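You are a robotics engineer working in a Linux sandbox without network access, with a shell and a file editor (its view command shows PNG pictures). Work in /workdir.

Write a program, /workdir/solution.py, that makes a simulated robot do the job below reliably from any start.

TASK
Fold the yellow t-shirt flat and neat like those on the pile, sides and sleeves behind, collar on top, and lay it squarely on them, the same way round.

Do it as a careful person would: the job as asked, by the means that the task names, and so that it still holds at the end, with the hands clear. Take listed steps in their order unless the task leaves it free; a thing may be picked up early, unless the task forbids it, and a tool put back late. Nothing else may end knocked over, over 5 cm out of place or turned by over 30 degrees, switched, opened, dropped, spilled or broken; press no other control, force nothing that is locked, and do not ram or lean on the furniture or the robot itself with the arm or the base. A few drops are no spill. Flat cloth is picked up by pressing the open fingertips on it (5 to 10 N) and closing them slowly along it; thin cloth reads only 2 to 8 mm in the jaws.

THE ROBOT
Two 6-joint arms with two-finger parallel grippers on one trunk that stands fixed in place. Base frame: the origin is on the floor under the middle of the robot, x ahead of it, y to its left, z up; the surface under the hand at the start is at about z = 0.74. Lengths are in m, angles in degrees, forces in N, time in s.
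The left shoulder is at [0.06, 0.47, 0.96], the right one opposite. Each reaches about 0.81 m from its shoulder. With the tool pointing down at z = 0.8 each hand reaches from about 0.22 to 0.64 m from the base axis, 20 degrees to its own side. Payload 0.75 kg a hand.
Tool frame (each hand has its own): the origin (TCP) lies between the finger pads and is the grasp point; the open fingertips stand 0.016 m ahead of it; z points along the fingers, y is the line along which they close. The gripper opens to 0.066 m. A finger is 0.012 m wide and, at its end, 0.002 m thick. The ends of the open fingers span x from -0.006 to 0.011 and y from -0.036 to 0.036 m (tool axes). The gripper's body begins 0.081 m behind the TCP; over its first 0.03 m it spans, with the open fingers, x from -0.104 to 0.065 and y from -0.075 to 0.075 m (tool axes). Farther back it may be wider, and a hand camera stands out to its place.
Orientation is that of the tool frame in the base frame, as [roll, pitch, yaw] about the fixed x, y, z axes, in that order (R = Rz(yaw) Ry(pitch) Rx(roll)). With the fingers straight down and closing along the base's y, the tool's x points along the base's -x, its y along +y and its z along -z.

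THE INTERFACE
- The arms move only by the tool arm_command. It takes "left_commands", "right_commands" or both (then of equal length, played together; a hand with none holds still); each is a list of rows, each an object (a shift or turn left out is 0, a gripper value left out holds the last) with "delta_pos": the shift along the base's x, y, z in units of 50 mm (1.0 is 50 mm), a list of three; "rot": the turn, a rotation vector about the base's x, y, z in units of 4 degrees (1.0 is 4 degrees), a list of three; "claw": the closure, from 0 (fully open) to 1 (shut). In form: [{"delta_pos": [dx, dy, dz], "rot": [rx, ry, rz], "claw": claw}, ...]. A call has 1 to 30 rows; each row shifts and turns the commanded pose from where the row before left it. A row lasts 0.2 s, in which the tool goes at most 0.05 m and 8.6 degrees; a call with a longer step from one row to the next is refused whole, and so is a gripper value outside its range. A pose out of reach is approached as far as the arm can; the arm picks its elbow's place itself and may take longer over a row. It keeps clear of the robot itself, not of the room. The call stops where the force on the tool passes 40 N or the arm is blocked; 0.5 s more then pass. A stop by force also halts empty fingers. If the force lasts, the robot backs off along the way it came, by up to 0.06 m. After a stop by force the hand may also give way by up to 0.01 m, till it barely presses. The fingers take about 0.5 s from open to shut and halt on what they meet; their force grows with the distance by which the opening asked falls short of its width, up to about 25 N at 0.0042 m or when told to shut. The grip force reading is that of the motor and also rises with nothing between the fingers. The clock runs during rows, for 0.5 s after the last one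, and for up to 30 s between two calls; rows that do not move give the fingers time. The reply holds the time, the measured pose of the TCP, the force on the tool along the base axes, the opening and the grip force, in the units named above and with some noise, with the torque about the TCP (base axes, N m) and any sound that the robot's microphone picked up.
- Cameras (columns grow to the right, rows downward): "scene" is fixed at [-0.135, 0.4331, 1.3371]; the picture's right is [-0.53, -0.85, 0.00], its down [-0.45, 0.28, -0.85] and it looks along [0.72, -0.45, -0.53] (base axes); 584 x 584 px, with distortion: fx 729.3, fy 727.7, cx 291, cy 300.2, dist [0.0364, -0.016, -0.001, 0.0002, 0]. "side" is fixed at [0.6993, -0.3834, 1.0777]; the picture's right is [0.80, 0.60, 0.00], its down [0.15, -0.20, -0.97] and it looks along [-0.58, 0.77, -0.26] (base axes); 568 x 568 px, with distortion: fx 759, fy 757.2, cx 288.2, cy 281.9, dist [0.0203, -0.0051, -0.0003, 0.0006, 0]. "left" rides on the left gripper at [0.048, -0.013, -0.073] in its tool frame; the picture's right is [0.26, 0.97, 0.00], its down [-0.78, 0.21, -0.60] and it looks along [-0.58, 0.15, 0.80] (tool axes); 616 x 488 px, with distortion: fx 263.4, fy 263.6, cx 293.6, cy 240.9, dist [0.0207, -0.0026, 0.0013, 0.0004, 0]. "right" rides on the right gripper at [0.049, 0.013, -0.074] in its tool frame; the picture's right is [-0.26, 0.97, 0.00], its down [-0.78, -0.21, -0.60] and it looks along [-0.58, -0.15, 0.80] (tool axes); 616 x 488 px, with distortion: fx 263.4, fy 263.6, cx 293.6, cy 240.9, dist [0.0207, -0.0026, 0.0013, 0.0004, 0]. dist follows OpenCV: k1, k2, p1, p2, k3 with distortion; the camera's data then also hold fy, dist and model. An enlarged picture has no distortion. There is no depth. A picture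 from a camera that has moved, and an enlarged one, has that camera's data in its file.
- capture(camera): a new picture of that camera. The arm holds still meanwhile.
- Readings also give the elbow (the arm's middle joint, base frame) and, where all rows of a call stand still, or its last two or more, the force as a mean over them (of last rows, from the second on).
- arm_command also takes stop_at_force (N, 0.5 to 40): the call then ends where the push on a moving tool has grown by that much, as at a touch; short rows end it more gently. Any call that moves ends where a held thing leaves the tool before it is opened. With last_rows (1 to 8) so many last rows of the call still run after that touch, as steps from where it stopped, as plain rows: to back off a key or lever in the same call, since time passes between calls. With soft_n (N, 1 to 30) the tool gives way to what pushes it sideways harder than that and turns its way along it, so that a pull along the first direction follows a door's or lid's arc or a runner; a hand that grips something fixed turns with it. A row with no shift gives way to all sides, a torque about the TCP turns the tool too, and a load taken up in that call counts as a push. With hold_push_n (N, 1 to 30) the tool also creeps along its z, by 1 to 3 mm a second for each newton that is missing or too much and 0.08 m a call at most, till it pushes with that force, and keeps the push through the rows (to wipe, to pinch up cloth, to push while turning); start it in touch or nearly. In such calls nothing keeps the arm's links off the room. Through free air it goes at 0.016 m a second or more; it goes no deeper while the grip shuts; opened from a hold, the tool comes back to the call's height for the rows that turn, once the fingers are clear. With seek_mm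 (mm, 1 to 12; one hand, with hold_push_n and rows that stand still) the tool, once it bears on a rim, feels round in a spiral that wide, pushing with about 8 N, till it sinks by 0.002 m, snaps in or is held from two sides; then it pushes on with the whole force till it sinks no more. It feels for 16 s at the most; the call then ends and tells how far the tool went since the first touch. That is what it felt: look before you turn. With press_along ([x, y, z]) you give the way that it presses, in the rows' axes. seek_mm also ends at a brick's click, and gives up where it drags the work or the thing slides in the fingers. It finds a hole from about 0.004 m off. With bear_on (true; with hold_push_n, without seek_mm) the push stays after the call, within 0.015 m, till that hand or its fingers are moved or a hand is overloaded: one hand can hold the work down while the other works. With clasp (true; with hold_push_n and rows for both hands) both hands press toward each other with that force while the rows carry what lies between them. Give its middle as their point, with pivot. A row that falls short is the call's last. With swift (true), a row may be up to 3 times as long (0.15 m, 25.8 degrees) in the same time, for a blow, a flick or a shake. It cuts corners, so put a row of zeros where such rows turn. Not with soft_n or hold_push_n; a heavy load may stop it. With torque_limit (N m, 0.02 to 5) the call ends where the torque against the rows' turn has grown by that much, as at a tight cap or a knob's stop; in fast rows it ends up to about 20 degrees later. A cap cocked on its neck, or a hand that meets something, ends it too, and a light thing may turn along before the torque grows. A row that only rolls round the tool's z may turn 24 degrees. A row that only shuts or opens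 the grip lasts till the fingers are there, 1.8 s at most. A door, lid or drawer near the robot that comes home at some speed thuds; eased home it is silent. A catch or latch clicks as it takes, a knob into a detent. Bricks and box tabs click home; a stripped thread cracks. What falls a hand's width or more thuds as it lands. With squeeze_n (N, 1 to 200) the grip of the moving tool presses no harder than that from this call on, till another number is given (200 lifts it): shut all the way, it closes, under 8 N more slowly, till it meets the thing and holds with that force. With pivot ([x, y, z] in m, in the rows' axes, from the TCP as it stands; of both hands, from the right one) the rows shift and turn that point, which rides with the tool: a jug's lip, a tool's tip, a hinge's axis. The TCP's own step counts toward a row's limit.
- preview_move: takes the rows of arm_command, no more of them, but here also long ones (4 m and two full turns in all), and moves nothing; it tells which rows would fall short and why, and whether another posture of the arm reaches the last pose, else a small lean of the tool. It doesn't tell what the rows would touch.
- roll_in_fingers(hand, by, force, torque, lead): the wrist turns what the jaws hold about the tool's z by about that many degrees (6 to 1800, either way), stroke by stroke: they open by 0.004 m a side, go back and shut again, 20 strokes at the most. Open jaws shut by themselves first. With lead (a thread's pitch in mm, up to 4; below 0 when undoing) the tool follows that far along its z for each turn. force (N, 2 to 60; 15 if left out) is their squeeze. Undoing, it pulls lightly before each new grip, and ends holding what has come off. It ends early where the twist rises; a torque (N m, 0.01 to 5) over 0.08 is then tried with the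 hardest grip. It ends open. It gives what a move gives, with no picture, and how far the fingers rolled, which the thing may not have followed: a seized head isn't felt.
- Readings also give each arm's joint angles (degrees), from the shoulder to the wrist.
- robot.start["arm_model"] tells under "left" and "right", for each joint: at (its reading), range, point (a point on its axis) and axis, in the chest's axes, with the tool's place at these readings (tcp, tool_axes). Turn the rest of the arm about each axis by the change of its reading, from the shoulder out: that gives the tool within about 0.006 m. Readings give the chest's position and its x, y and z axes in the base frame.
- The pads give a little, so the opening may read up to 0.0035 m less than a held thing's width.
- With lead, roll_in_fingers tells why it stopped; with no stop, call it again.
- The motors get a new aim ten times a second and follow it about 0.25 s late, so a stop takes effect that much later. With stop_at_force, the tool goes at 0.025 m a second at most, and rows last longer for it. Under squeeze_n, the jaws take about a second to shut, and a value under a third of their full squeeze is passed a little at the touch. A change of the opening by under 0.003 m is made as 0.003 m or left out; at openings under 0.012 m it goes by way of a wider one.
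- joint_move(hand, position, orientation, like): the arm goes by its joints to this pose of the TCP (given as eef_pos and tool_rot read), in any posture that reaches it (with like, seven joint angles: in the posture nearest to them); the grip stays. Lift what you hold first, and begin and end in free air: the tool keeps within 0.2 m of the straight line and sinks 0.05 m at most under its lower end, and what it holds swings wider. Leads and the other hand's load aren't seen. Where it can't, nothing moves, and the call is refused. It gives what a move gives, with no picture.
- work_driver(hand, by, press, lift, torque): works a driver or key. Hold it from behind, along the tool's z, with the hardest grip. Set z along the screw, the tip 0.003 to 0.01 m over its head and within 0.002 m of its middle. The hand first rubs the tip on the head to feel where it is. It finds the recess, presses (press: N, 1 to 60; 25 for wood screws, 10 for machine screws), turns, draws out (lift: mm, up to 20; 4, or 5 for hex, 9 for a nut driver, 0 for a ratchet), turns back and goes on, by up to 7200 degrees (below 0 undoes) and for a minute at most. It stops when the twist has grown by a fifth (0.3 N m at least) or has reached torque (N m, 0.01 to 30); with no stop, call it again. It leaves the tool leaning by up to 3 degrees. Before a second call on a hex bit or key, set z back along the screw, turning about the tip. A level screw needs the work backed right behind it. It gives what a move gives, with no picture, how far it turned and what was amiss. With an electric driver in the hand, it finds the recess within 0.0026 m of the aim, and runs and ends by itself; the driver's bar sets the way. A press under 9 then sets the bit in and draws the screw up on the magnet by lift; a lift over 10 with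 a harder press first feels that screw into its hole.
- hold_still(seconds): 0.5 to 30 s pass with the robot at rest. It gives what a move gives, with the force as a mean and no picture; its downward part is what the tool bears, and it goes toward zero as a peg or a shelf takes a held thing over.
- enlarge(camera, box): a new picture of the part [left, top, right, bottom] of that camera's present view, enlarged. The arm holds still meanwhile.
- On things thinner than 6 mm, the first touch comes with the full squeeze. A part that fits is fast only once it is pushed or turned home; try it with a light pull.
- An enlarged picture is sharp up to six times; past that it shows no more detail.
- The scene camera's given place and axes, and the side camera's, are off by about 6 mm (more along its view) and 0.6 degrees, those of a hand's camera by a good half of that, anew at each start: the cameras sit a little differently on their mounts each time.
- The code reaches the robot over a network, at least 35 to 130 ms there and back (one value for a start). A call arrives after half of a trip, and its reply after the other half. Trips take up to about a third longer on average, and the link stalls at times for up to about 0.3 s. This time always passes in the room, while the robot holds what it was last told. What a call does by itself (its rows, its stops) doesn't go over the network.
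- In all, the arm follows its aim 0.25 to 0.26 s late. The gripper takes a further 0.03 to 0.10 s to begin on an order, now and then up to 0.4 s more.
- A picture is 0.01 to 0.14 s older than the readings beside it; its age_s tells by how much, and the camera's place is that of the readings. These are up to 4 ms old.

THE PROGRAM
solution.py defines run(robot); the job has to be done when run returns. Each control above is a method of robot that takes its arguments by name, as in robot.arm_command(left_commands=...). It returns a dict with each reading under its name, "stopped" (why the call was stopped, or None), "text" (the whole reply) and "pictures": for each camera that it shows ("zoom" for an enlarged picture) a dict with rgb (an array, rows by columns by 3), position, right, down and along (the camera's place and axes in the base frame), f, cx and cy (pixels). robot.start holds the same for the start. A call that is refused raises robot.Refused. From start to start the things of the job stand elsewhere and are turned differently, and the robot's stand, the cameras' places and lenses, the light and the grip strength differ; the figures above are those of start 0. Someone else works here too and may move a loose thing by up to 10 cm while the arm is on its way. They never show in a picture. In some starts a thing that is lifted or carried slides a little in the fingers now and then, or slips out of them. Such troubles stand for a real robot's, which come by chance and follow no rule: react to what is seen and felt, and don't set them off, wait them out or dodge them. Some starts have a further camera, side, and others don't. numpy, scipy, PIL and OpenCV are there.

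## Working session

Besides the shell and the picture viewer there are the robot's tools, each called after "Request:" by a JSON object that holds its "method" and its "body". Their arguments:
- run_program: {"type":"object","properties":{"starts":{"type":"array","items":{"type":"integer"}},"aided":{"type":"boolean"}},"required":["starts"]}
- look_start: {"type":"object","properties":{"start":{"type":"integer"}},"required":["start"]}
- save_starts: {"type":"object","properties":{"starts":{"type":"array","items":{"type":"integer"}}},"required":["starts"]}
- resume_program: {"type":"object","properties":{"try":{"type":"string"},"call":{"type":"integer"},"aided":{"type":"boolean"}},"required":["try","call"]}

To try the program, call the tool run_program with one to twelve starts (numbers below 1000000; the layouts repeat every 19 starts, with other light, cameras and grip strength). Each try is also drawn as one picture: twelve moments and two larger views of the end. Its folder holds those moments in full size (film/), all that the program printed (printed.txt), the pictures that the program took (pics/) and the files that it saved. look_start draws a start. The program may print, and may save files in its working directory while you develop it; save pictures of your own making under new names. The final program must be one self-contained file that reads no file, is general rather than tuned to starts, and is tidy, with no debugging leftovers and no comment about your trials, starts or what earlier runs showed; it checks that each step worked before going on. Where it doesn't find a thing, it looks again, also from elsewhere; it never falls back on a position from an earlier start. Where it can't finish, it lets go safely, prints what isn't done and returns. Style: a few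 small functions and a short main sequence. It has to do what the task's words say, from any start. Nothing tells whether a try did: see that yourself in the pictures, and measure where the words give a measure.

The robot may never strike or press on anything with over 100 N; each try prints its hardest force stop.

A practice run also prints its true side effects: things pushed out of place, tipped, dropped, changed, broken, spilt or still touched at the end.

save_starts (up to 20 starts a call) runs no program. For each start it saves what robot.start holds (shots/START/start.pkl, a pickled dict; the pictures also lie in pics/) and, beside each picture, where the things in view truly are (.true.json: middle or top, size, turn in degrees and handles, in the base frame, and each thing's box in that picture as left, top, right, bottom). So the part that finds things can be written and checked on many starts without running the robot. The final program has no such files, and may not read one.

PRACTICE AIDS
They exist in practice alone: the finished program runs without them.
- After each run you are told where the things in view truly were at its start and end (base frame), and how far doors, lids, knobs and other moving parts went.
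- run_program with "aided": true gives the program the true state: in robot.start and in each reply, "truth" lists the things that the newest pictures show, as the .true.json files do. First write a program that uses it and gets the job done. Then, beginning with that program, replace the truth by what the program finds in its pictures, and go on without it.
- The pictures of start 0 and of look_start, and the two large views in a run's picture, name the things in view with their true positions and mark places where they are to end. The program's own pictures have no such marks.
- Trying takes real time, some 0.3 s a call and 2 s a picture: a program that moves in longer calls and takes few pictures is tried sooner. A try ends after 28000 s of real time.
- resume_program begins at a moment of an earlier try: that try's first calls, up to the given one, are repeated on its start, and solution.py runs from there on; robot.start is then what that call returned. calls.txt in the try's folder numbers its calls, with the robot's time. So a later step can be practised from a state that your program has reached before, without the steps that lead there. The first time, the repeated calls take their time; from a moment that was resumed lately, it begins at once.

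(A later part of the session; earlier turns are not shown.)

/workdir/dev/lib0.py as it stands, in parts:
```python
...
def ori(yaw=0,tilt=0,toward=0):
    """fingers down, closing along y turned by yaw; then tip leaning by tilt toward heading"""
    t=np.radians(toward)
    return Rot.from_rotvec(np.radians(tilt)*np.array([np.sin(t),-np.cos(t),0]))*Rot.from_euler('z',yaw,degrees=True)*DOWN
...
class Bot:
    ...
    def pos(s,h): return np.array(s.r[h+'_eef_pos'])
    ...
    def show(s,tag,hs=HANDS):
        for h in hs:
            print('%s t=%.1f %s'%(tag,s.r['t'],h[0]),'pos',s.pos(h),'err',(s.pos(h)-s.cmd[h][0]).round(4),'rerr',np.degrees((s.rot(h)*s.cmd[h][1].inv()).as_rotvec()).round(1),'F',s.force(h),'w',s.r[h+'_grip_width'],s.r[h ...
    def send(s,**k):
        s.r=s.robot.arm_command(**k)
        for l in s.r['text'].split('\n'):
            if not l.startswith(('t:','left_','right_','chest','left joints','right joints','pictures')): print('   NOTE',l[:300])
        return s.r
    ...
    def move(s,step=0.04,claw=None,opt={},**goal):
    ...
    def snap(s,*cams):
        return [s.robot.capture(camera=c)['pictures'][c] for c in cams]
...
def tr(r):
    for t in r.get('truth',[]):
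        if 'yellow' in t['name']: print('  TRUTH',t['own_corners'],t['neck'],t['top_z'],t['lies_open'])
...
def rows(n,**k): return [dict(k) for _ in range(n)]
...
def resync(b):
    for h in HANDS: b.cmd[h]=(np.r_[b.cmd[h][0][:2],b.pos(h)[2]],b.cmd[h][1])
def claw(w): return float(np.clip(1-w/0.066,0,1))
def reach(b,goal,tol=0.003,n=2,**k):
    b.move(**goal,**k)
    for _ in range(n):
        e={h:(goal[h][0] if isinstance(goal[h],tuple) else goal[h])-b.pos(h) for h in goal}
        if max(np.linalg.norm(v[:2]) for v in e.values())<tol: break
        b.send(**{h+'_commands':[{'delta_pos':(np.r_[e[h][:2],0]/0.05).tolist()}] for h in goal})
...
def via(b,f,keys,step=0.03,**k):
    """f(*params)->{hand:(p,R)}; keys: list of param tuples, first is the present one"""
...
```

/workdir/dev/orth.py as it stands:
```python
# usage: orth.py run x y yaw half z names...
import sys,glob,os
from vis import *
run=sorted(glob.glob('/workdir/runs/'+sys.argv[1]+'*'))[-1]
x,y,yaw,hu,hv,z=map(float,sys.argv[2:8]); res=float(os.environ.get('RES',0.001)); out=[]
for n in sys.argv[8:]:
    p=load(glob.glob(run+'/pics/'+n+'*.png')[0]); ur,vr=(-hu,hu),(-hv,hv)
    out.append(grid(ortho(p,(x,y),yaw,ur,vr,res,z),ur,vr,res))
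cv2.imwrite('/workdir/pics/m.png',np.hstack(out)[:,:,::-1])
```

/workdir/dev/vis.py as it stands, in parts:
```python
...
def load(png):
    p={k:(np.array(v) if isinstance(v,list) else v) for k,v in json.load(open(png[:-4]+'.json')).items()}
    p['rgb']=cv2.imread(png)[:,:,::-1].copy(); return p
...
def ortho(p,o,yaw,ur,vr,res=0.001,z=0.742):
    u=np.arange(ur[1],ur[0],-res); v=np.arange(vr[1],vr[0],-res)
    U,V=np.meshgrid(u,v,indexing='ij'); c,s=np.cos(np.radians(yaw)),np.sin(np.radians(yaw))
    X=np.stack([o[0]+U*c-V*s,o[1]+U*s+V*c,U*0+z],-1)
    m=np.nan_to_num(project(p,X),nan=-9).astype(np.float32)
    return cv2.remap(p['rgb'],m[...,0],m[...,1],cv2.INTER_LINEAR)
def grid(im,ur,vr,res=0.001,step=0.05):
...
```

Request:
{"method": "resume_program", "body": {"try": "008_start7", "call": 27, "aided": true}}

```text
start 7: the program ran to its end; ended at 72 s after 27 calls; force stops 0; side effects: none; picture: runs/009_start7/film.png
truly, at the start (base frame, m): yellow t-shirt middle [0.467, 0.076, 0.742], its own corners (two of the hem, then the upper outer ends) [[0.277, 0.289, 0.742], [0.205, -0.036, 0.742], [0.524, -0.196, 0.743], [0.634, 0.297, 0.743]], the middle of its top edge [0.665, 0.031, 0.742], 100% lying open; folded red t-shirt middle [0.358, -0.32, 0.771], turned -85.0 degrees; folded teal t-shirt middle [0.358, -0.315, 0.75], turned -88.0 degrees
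truly, at the end (base frame, m): yellow t-shirt middle [0.388, -0.007, 0.754], its own corners (two of the hem, then the upper outer ends) [[0.321, -0.08, 0.742], [0.311, 0.047, 0.744], [0.342, -0.035, 0.747], [0.31, 0.003, 0.755]], the middle of its top edge [0.283, 0.009, 0.742], 28% lying open; folded red t-shirt middle [0.358, -0.32, 0.771], turned -85.0 degrees; folded teal t-shirt middle [0.358, -0.315, 0.75], turned -88.0 degrees
 1.7] w 0.0554 0.0 
push t=50.2 l pos [0.4469 0.0434 0.7589] err [-0.0001  0.0004 -0.0131] rerr [-0.2  0.1 -0.7] F [-3.9  4.3  9.5] w 0.0546 0.1 
push t=50.2 r pos [0.3054 0.0479 0.7613] err [ 0.0044  0.0049 -0.0107] rerr [ 0.5 -0.5  0.3] F [-3.  -7.2  7.7] w 0.0554 0.1 
pinch t=52.2 l pos [0.4484 0.043  0.7589] err [ 0.0014  0.     -0.0131] rerr [-0.4 -0.1 -0.5] F [-4.2  4.5  8.3] w 0.0054 24.0 
pinch t=52.2 r pos [0.3084 0.0501 0.7613] err [ 0.0074  0.0071 -0.0107] rerr [ 0.6 -0.9  0.6] F [-1.9 -5.7  9.8] w 0.0066 25.1 
lift t=54.1 l pos [0.4215 0.0448 0.8527] err [-0.0015  0.0048 -0.0273] rerr [ 1.5  1.5 -0.5] F [ 1.9 -2.7 -2.9] w 0.0054 23.8 
lift t=54.1 r pos [0.2867 0.0405 0.8522] err [ 0.0097  0.0005 -0.0278] rerr [-1.8  0.1  0.2] F [ 0.6  2.4 -3.3] w 0.0066 25.4 
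  TRUTH [[0.318, -0.094, 0.742], [0.405, -0.104, 0.742], [0.282, 0.089, 0.741], [0.406, 0.115, 0.748]] [0.36, 0.192, 0.742] 0.861 0.37
hang t=59.0 l pos [0.2428 0.0713 0.9946] err [ 0.0028 -0.0017 -0.0154] rerr [ 2.   0.3 -1.1] F [ 2.5 -6.1  0. ] w 0.0053 23.7 
hang t=59.0 r pos [ 0.2472 -0.0679  0.9939] err [ 0.0072  0.0051 -0.0161] rerr [-0.8  1.7 -0.3] F [-0.6 -0.8 -2.5] w 0.0062 24.7 
  TRUTH [[0.255, -0.079, 0.791], [0.252, 0.046, 0.777], [0.258, -0.037, 0.843], [0.234, 0.008, 0.821]] [0.222, 0.01, 0.787] 1.001 0.1
half t=61.4 l pos [0.369  0.0746 0.862 ] err [-0.001   0.0016 -0.008 ] rerr [ 1.4  0.5 -0.8] F [-3.4  4.8  1.1] w 0.0053 23.3 
half t=61.4 r pos [ 0.3734 -0.0687  0.8607] err [ 0.0034  0.0043 -0.0093] rerr [-0.1  1.8 -0.2] F [-3.6 -3.5  1. ] w 0.0062 24.1 
  TRUTH [[0.308, -0.075, 0.741], [0.302, 0.047, 0.744], [0.33, -0.032, 0.748], [0.295, 0.007, 0.75]] [0.259, 0.017, 0.742] 0.868 0.19
down t=63.5 l pos [0.4685 0.0743 0.7713] err [-0.0015  0.0013 -0.0087] rerr [ 1.5  0.3 -0.9] F [-6.3  6.2  1.9] w 0.0054 24.1 
down t=63.5 r pos [ 0.4735 -0.0655  0.7707] err [ 0.0035  0.0075 -0.0093] rerr [0.1 1.6 0.1] F [-9.  -4.5  3.3] w 0.0062 24.1 
  TRUTH [[0.323, -0.08, 0.743], [0.311, 0.048, 0.744], [0.344, -0.035, 0.747], [0.312, 0.003, 0.756]] [0.285, 0.009, 0.742] 0.781 0.26
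free t=66.3 l pos [0.4791 0.0781 0.8329] err [-0.0009  0.0051 -0.0271] rerr [ 2.1  1.5 -0.3] F [ 9.4 -8.9 -1.4] w 0.0354 0.1 
free t=66.3 r pos [ 0.4859 -0.0706  0.8348] err [ 0.0059  0.0024 -0.0252] rerr [-0.8  3.1  0.5] F [ 9.6  5.9 -1.7] w 0.0352 0.1 
  TRUTH [[0.321, -0.08, 0.742], [0.311, 0.047, 0.744], [0.342, -0.035, 0.747], [0.31, 0.003, 0.755]] [0.283, 0.009, 0.742] 0.78 0.28
wall 174.99588227272034
```

```bash
cd /workdir; python3 dev/mont.py last 5 380 "" 38
```

```text
/workdir/runs/009_start7 14 (1140, 1900, 3)
```

View /workdir/pics/m.png

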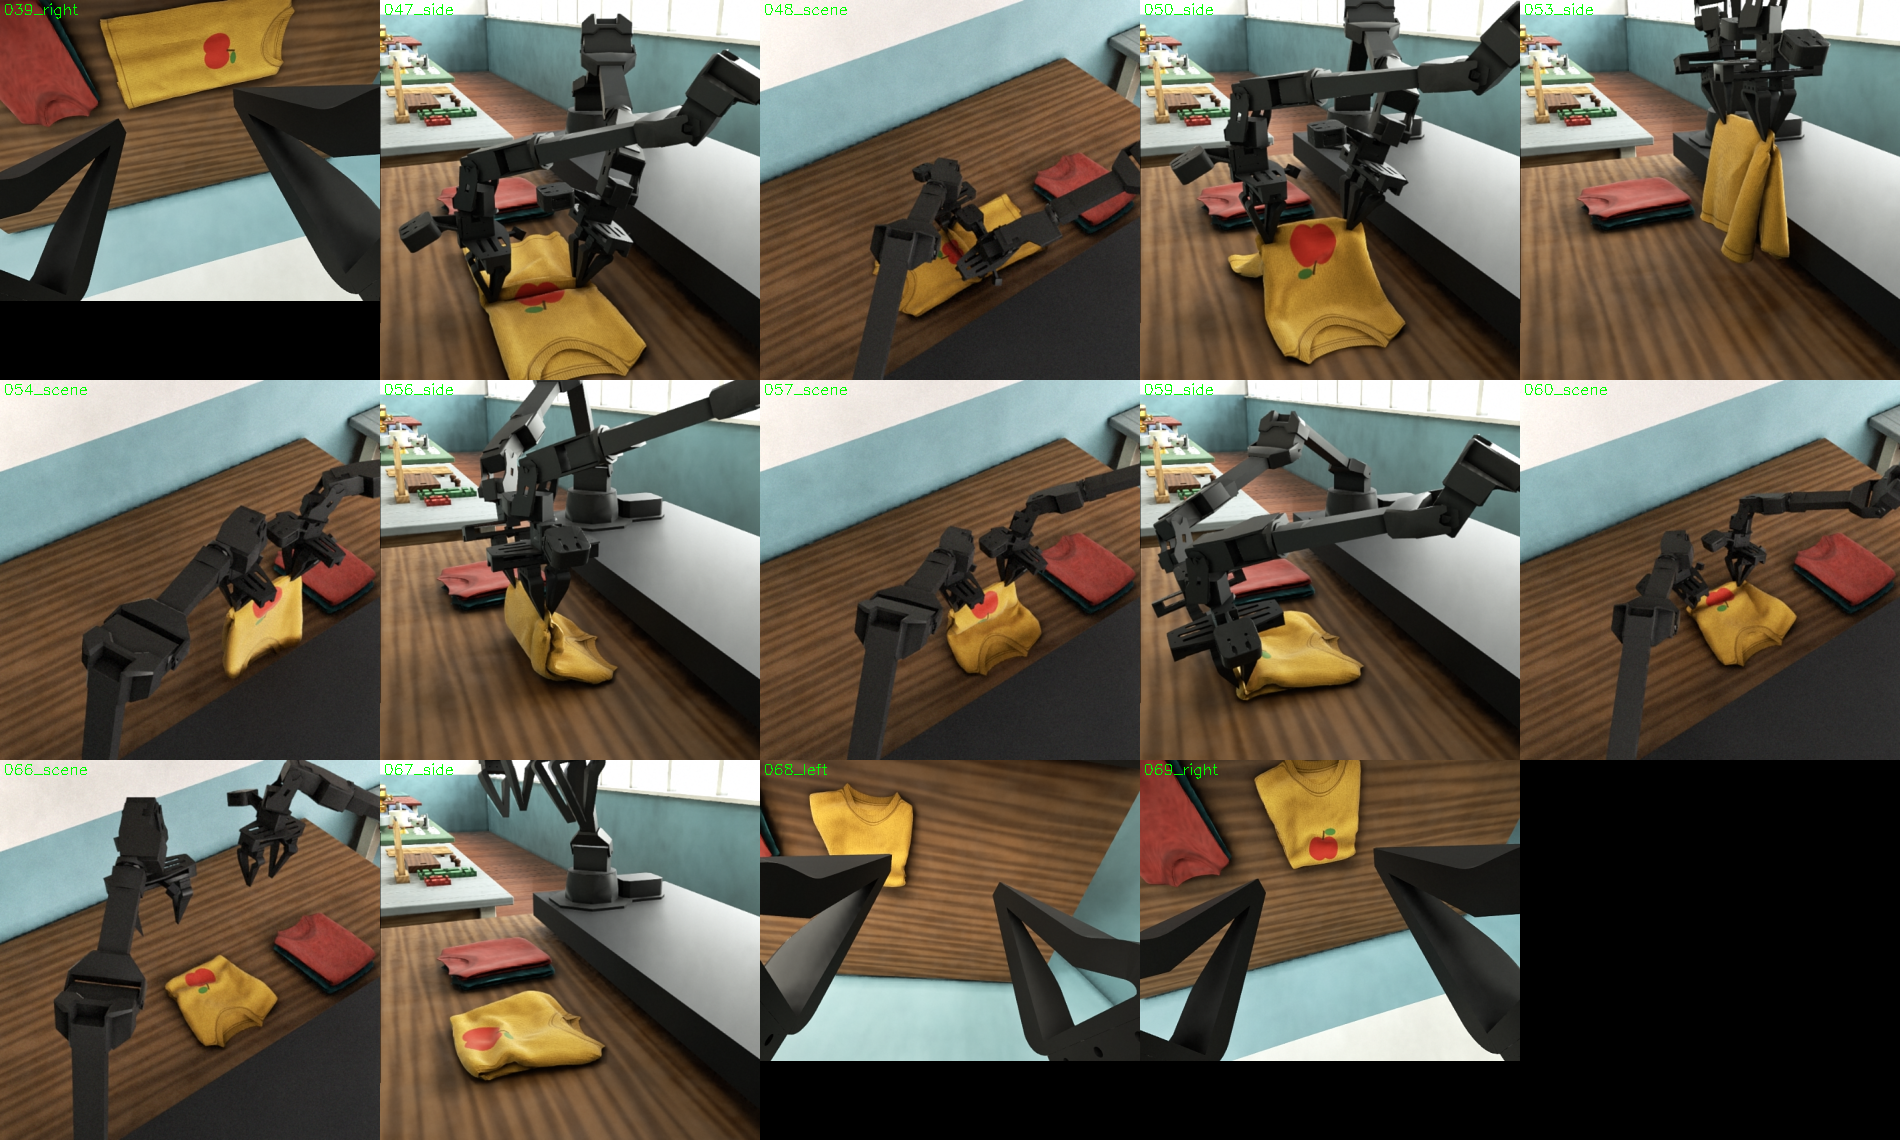

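```bash
cd /workdir/dev && RES=0.0007 python3 orth.py 009 0.38 0.0 180 0.16 0.14 0.765 066 068 069 && python3 - <<'E'
import cv2,numpy as np
a=cv2.imread('/workdir/pics/m.png')
R='/workdir/runs/009_start7/pics/'
b=[cv2.resize(cv2.imread(R+n)[y:y+s,x:x+s],(400,400),interpolation=cv2.INTER_CUBIC) for n,x,y,s in (('053_side.png',210,130,280),('056_side.png',130,240,260),('067_side.png',80,280,280))]
b=np.hstack(b); b=np.pad(b,((0,0),(0,a.shape[1]-b.shape[1]),(0,0)))
cv2.imwrite('/workdir/pics/m.png',np.vstack([a,b]))
E
```

```text
(no output)
```

View /workdir/pics/m.png

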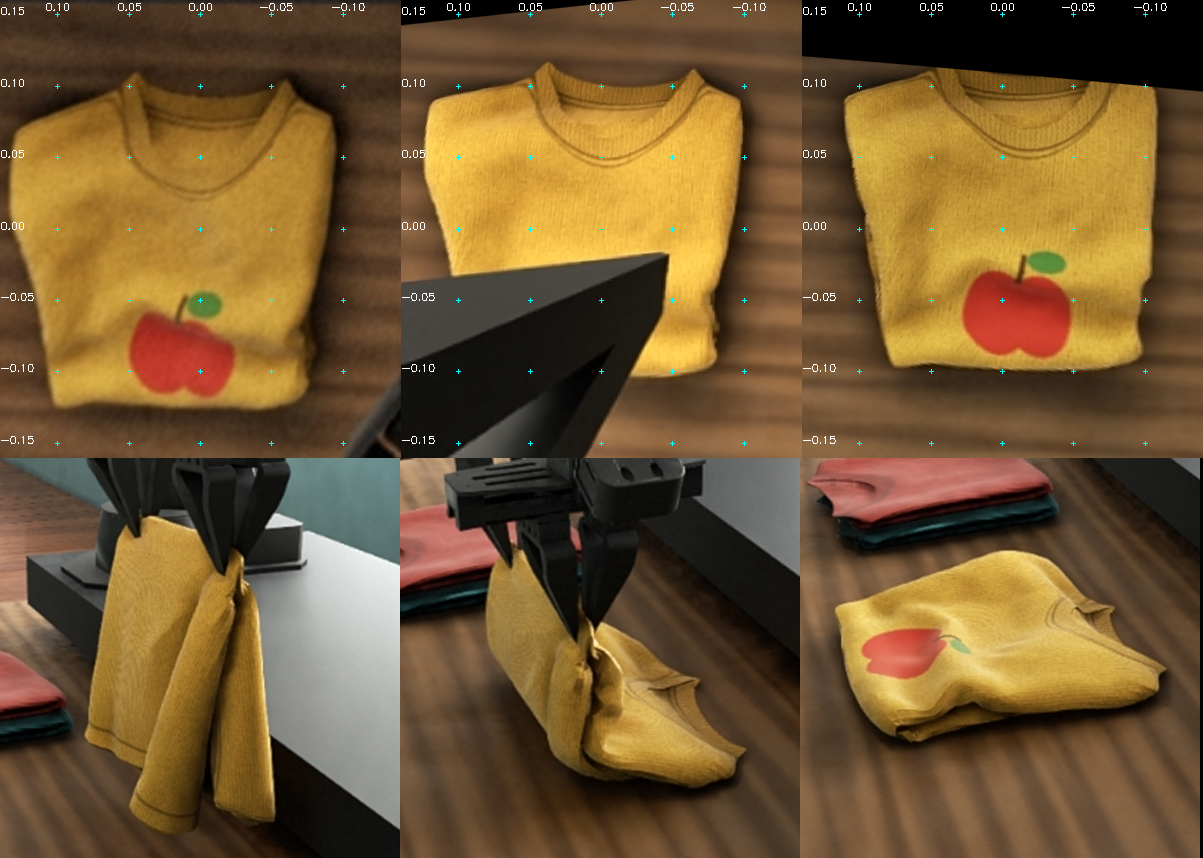

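```bash
cd /workdir/dev && cat > ik.py <<'E'
import pickle, numpy as np
from lib0 import *
M=pickle.load(open('/workdir/shots/0/start.pkl','rb'))['arm_model']
J=[0,1,3,4,5,6]
def fk(h,q):
    m=M[h]; R=Rot.identity(); t=np.zeros(3); ax=[];pt=[]
    for j,qq in zip(J,q):
        a=R.apply(m['axis'][j]); p=R.apply(m['point'][j])+t; ax.append(a); pt.append(p)
        r=Rot.from_rotvec(a/np.linalg.norm(a)*np.radians(qq-m['at'][j])); R=r*R; t=r.apply(t-p)+p
    return R.apply(m['tcp'])+t+[0,0,0.96], R*Rot.from_matrix(np.array(m['tool_axes']).T), np.array(ax), np.array(pt)+[0,0,0.96]
def ik(h,p,R,q=None):
    q=np.array([M[h]['at'][j] for j in J] if q is None else q,float)
    for _ in range(200):
        P,Q,ax,pt=fk(h,q); e=np.r_[p-P,0.2*(R*Q.inv()).as_rotvec()]
        if np.linalg.norm(e)<2e-4: break
        Jm=np.vstack([np.cross(ax,P-pt).T,0.2*ax.T]); d=np.degrees(np.linalg.solve(Jm.T@Jm+1e-5*np.eye(6),Jm.T@e))
        q+=d*min(1,8/np.abs(d).max())
    return q,np.linalg.norm(e)
if __name__=='__main__':
    q=None
    for p,t in [((0.38,-0.1,0.76),20),((0.38,-0.12,0.82),35),((0.37,-0.2,0.83),45),((0.37,-0.3,0.83),45),((0.36,-0.42,0.81),45),((0.23,-0.65,0.81),45),((0.5,-0.61,0.81),45)]:
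        q,e=ik('right',np.array(p),ori(0,t,90),q); print(p,t,q.round(0),round(e,4))
E
python3 ik.py; tail -3 ../runs/009_start7/calls.txt
cat > e6.py <<'E'
def run(robot):
    t0=time.time()
    b=Bot(robot)
    def f(x,y,h,psi,tilt): return {'right':(np.array([x,y,0.74+h]),ori(psi,tilt,psi+90))}
    b.move(left=([0.36,0.12,0.98],ori(-90,0)),right=f(0.385,-0.10,0.10,0,20)['right'],claw=claw(0.05))
    reach(b,f(0.385,-0.098,0.036,0,20)); b.show('over',['right']); b.snap('right')
    b.send(right_commands=rows(7),hold_push_n=5); b.show('push',['right']); b.snap('right','side')
    b.send(right_commands=rows(1,claw=1),hold_push_n=5); b.show('pinch',['right']); resync(b); b.snap('right','side')
    p=b.pos('right'); b.cmd['right']=(p-[0,0,0.008],b.cmd['right'][1])
    via(b,f,[(p[0],p[1],0.02,0,20),(0.38,-0.13,0.07,0,30),(0.375,-0.19,0.11,0,38)],step=0.02); b.show('lift',['right']); b.snap('side','scene'); tr(b.r)
    via(b,f,[(0.375,-0.19,0.11,0,38),(0.37,-0.30,0.10,3,45)],step=0.02); b.show('mid',['right']); b.snap('side','scene'); tr(b.r)
    via(b,f,[(0.37,-0.30,0.10,3,45),(0.368,-0.39,0.085,5,45),(0.368,-0.41,0.075,5,45)],step=0.02); b.show('end',['right']); b.snap('side','scene'); tr(b.r)
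    b.send(right_commands=rows(1,claw=claw(0.035)))
    via(b,f,[(0.368,-0.41,0.075,5,45),(0.37,-0.45,0.09,5,45),(0.37,-0.47,0.17,5,30)],step=0.02)
    b.move(claw=0,right=([0.33,-0.33,1.08],ori(10,-15,0)))
    b.snap('side','scene','right'); print(b.r['truth'])
    print('wall',time.time()-t0)
E
cat lib0.py e6.py > ../solution.py
```

```text
(0.38, -0.1, 0.76) 20 [43. 37. 98. 27. 33. 22.] 0.0
(0.38, -0.12, 0.82) 35 [ 36.  27. 109.  55.  34.  -8.] 0.0
(0.37, -0.2, 0.83) 45 [ 23.  21. 124.  75.  43. -39.] 0.0
(0.37, -0.3, 0.83) 45 [  5.  19. 129.  65.  51. -47.] 0.0001
(0.36, -0.42, 0.81) 45 [-17.  22. 129.  52.  59. -57.] 0.0
(0.23, -0.65, 0.81) 45 [-62.  28. 118.  20.  77. -74.] 0.0
(0.5, -0.61, 0.81) 45 [-33.  50.  72.  37.  87. -44.] 0.0001
52 71.5 s capture
53 71.6 s capture
54 71.8 s capture
```

Request:
{"method": "resume_program", "body": {"try": "009_start7", "call": 54, "aided": true}}

```text
start 7: the program ran to its end; ended at 92 s after 24 calls; force stops 0; side effects: none; picture: runs/010_start7/film.png
truly, at the start (base frame, m): yellow t-shirt middle [0.467, 0.076, 0.742], its own corners (two of the hem, then the upper outer ends) [[0.277, 0.289, 0.742], [0.205, -0.036, 0.742], [0.524, -0.196, 0.743], [0.634, 0.297, 0.743]], the middle of its top edge [0.665, 0.031, 0.742], 100% lying open; folded red t-shirt middle [0.358, -0.32, 0.771], turned -85.0 degrees; folded teal t-shirt middle [0.358, -0.315, 0.75], turned -88.0 degrees
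truly, at the end (base frame, m): yellow t-shirt middle [0.364, -0.315, 0.796], its own corners (two of the hem, then the upper outer ends) [[0.325, -0.402, 0.783], [0.263, -0.238, 0.782], [0.321, -0.344, 0.792], [0.289, -0.325, 0.789]], the middle of its top edge [0.26, -0.326, 0.785], 28% lying open; folded red t-shirt middle [0.358, -0.323, 0.771], turned -85.0 degrees; folded teal t-shirt middle [0.358, -0.315, 0.75], turned -88.0 degrees
over t=75.8 r pos [ 0.3834 -0.0977  0.7811] err [-0.0016  0.0003  0.0051] rerr [ 0.1 -0.5 -0.1] F [-0.1  0.6  2.4] w 0.0499 0.0 
push t=77.9 r pos [ 0.3813 -0.097   0.7661] err [-0.0037  0.001  -0.0099] rerr [-0.2  0.1 -0.7] F [ -7.7 -10.6  13.3] w 0.0504 1.7 
pinch t=79.2 r pos [ 0.3813 -0.093   0.7649] err [-0.0037  0.005  -0.0111] rerr [ 0.2 -0.  -0.4] F [-3.  -2.5  4.5] w 0.0061 33.1 
lift t=81.6 r pos [ 0.3762 -0.1894  0.8517] err [0.0012 0.0006 0.0017] rerr [-0.2  0.6 -0.3] F [ 4.9  3.  -4.1] w 0.0059 32.6 
  TRUTH [[0.327, -0.208, 0.808], [0.29, -0.085, 0.744], [0.333, -0.158, 0.788], [0.3, -0.14, 0.775]] [0.279, -0.138, 0.766] 0.868 0.23
mid t=83.7 r pos [ 0.3734 -0.2989  0.8508] err [0.0034 0.0011 0.0108] rerr [ 0.5 -0.3 -0.6] F [0.6 0.5 0.6] w 0.0059 32.4 
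  TRUTH [[0.324, -0.313, 0.805], [0.282, -0.186, 0.744], [0.328, -0.253, 0.799], [0.293, -0.238, 0.786]] [0.27, -0.239, 0.779] 0.866 0.24
end t=85.9 r pos [ 0.3667 -0.4061  0.8268] err [-0.0013  0.0039  0.0118] rerr [ 0.6  0.4 -0.8] F [-3.4  1.4  0.9] w 0.0059 32.9 
  TRUTH [[0.325, -0.402, 0.783], [0.263, -0.238, 0.783], [0.322, -0.344, 0.797], [0.291, -0.327, 0.792]] [0.261, -0.327, 0.786] 0.842 0.27
[{'name': 'yellow t-shirt', 'centre': [0.364, -0.315, 0.796], 'corners': [[0.298, -0.443, 0.795], [0.469, -0.381, 0.801], [0.43, -0.206, 0.799], [0.268, -0.217, 0.801]], 'top_z': 0.832, 'own_corners': [[0.325, -0.402, 0.783], [0.263, -0.238, 0.782], [0.321, -0.344, 0.792], [0.289, -0.325, 0.789]], 'lies_open': 0.28, 'neck': [0.26, -0.326, 0.785]}, {'name': 'folded red t-shirt', 'centre': [0.358, -0.323, 0.771], 'size': [0.189, 0.229, 0.021], 'yaw': -85.0, 'tilt': 0, 'foot_top_z': [0.761, 0.782]}, {'name': 'folded teal t-shirt', 'centre': [0.358, -0.315, 0.75], 'size': [0.189, 0.229, 0.021], 'yaw': -88.0, 'tilt': 0, 'foot_top_z': [0.738, 0.762]}]
wall 176.9084599018097
```

```bash
cd /workdir; python3 dev/mont.py last 5 380 "" 72
```

```text
/workdir/runs/010_start7 15 (1140, 1900, 3)
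```

View /workdir/pics/m.png

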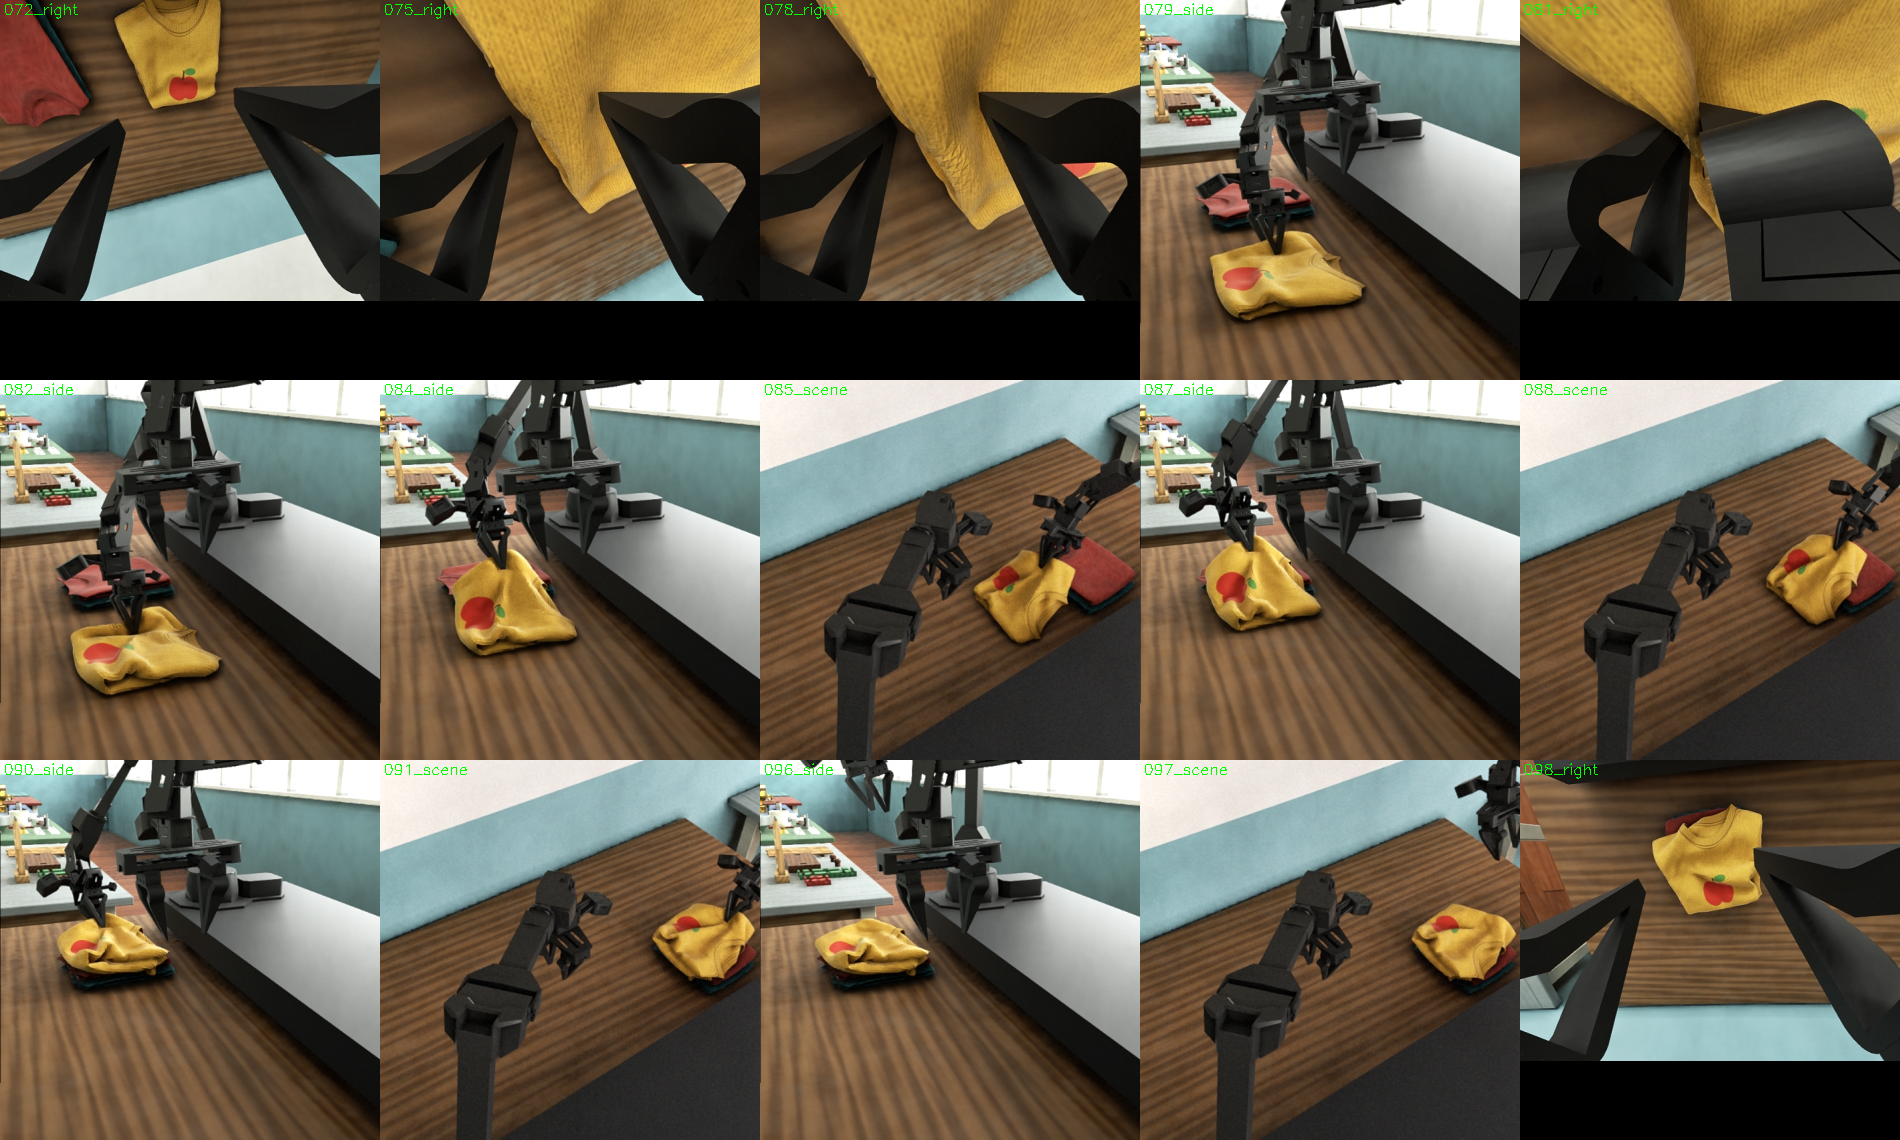

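```bash
cd /workdir/dev && python3 - <<'E'
from vis import *
def ray(p,u,v):
    n=cv2.undistortPoints(np.array([[[u,v]]],float),np.array([[p['f'],0,p['cx']],[0,p['fy'],p['cy']],[0,0,1]]),p['dist'])[0,0]
    return p['along']+n[0]*p['right']+n[1]*p['down']
S=load('/workdir/shots/0/pics/000_side.png'); C=load('/workdir/shots/0/pics/000_scene.png')
def line(p,u,v):
    d=ray(p,u,v); n=np.array([-d[2],d[0]]); return n,n@p['position'][[0,2]]
A=[line(S,412,253),line(S,0,402),line(C,310,583),line(C,583,432)]
x=np.linalg.lstsq(np.array([a for a,_ in A]),np.array([b for _,b in A]),rcond=None)[0]; print('top edge x,z',x)
for uv in [(412,294),(412,253)]:
    d=ray(S,*uv); print(S['position']+d*(x[0]-S['position'][0])/d[0])
out=[]
for i in (0,7,11,12):
    s=pickle.load(open(f'/workdir/shots/{i}/start.pkl','rb')); ims=[ortho(s['pictures'][c],(0,0),0,(0.0,1.0),(-0.9,0.9),0.003,0.74) for c in ('right','left','scene','side')]
    im=ims[0]*0
    for k in ims:
        m=(im.max(2)<50); im[m]=k[m]
    out.append(grid(im,(0,1.0),(-0.9,0.9),0.003,0.1))
cv2.imwrite('/workdir/pics/m.png',np.vstack([np.hstack(out[:2]),np.hstack(out[2:])])[:,:,::-1])
E
```

```text
top edge x,z [0.18195447 0.83202308]
[0.18195447 0.61429109 0.76632458]
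[0.18195447 0.60861092 0.8310969 ]
```

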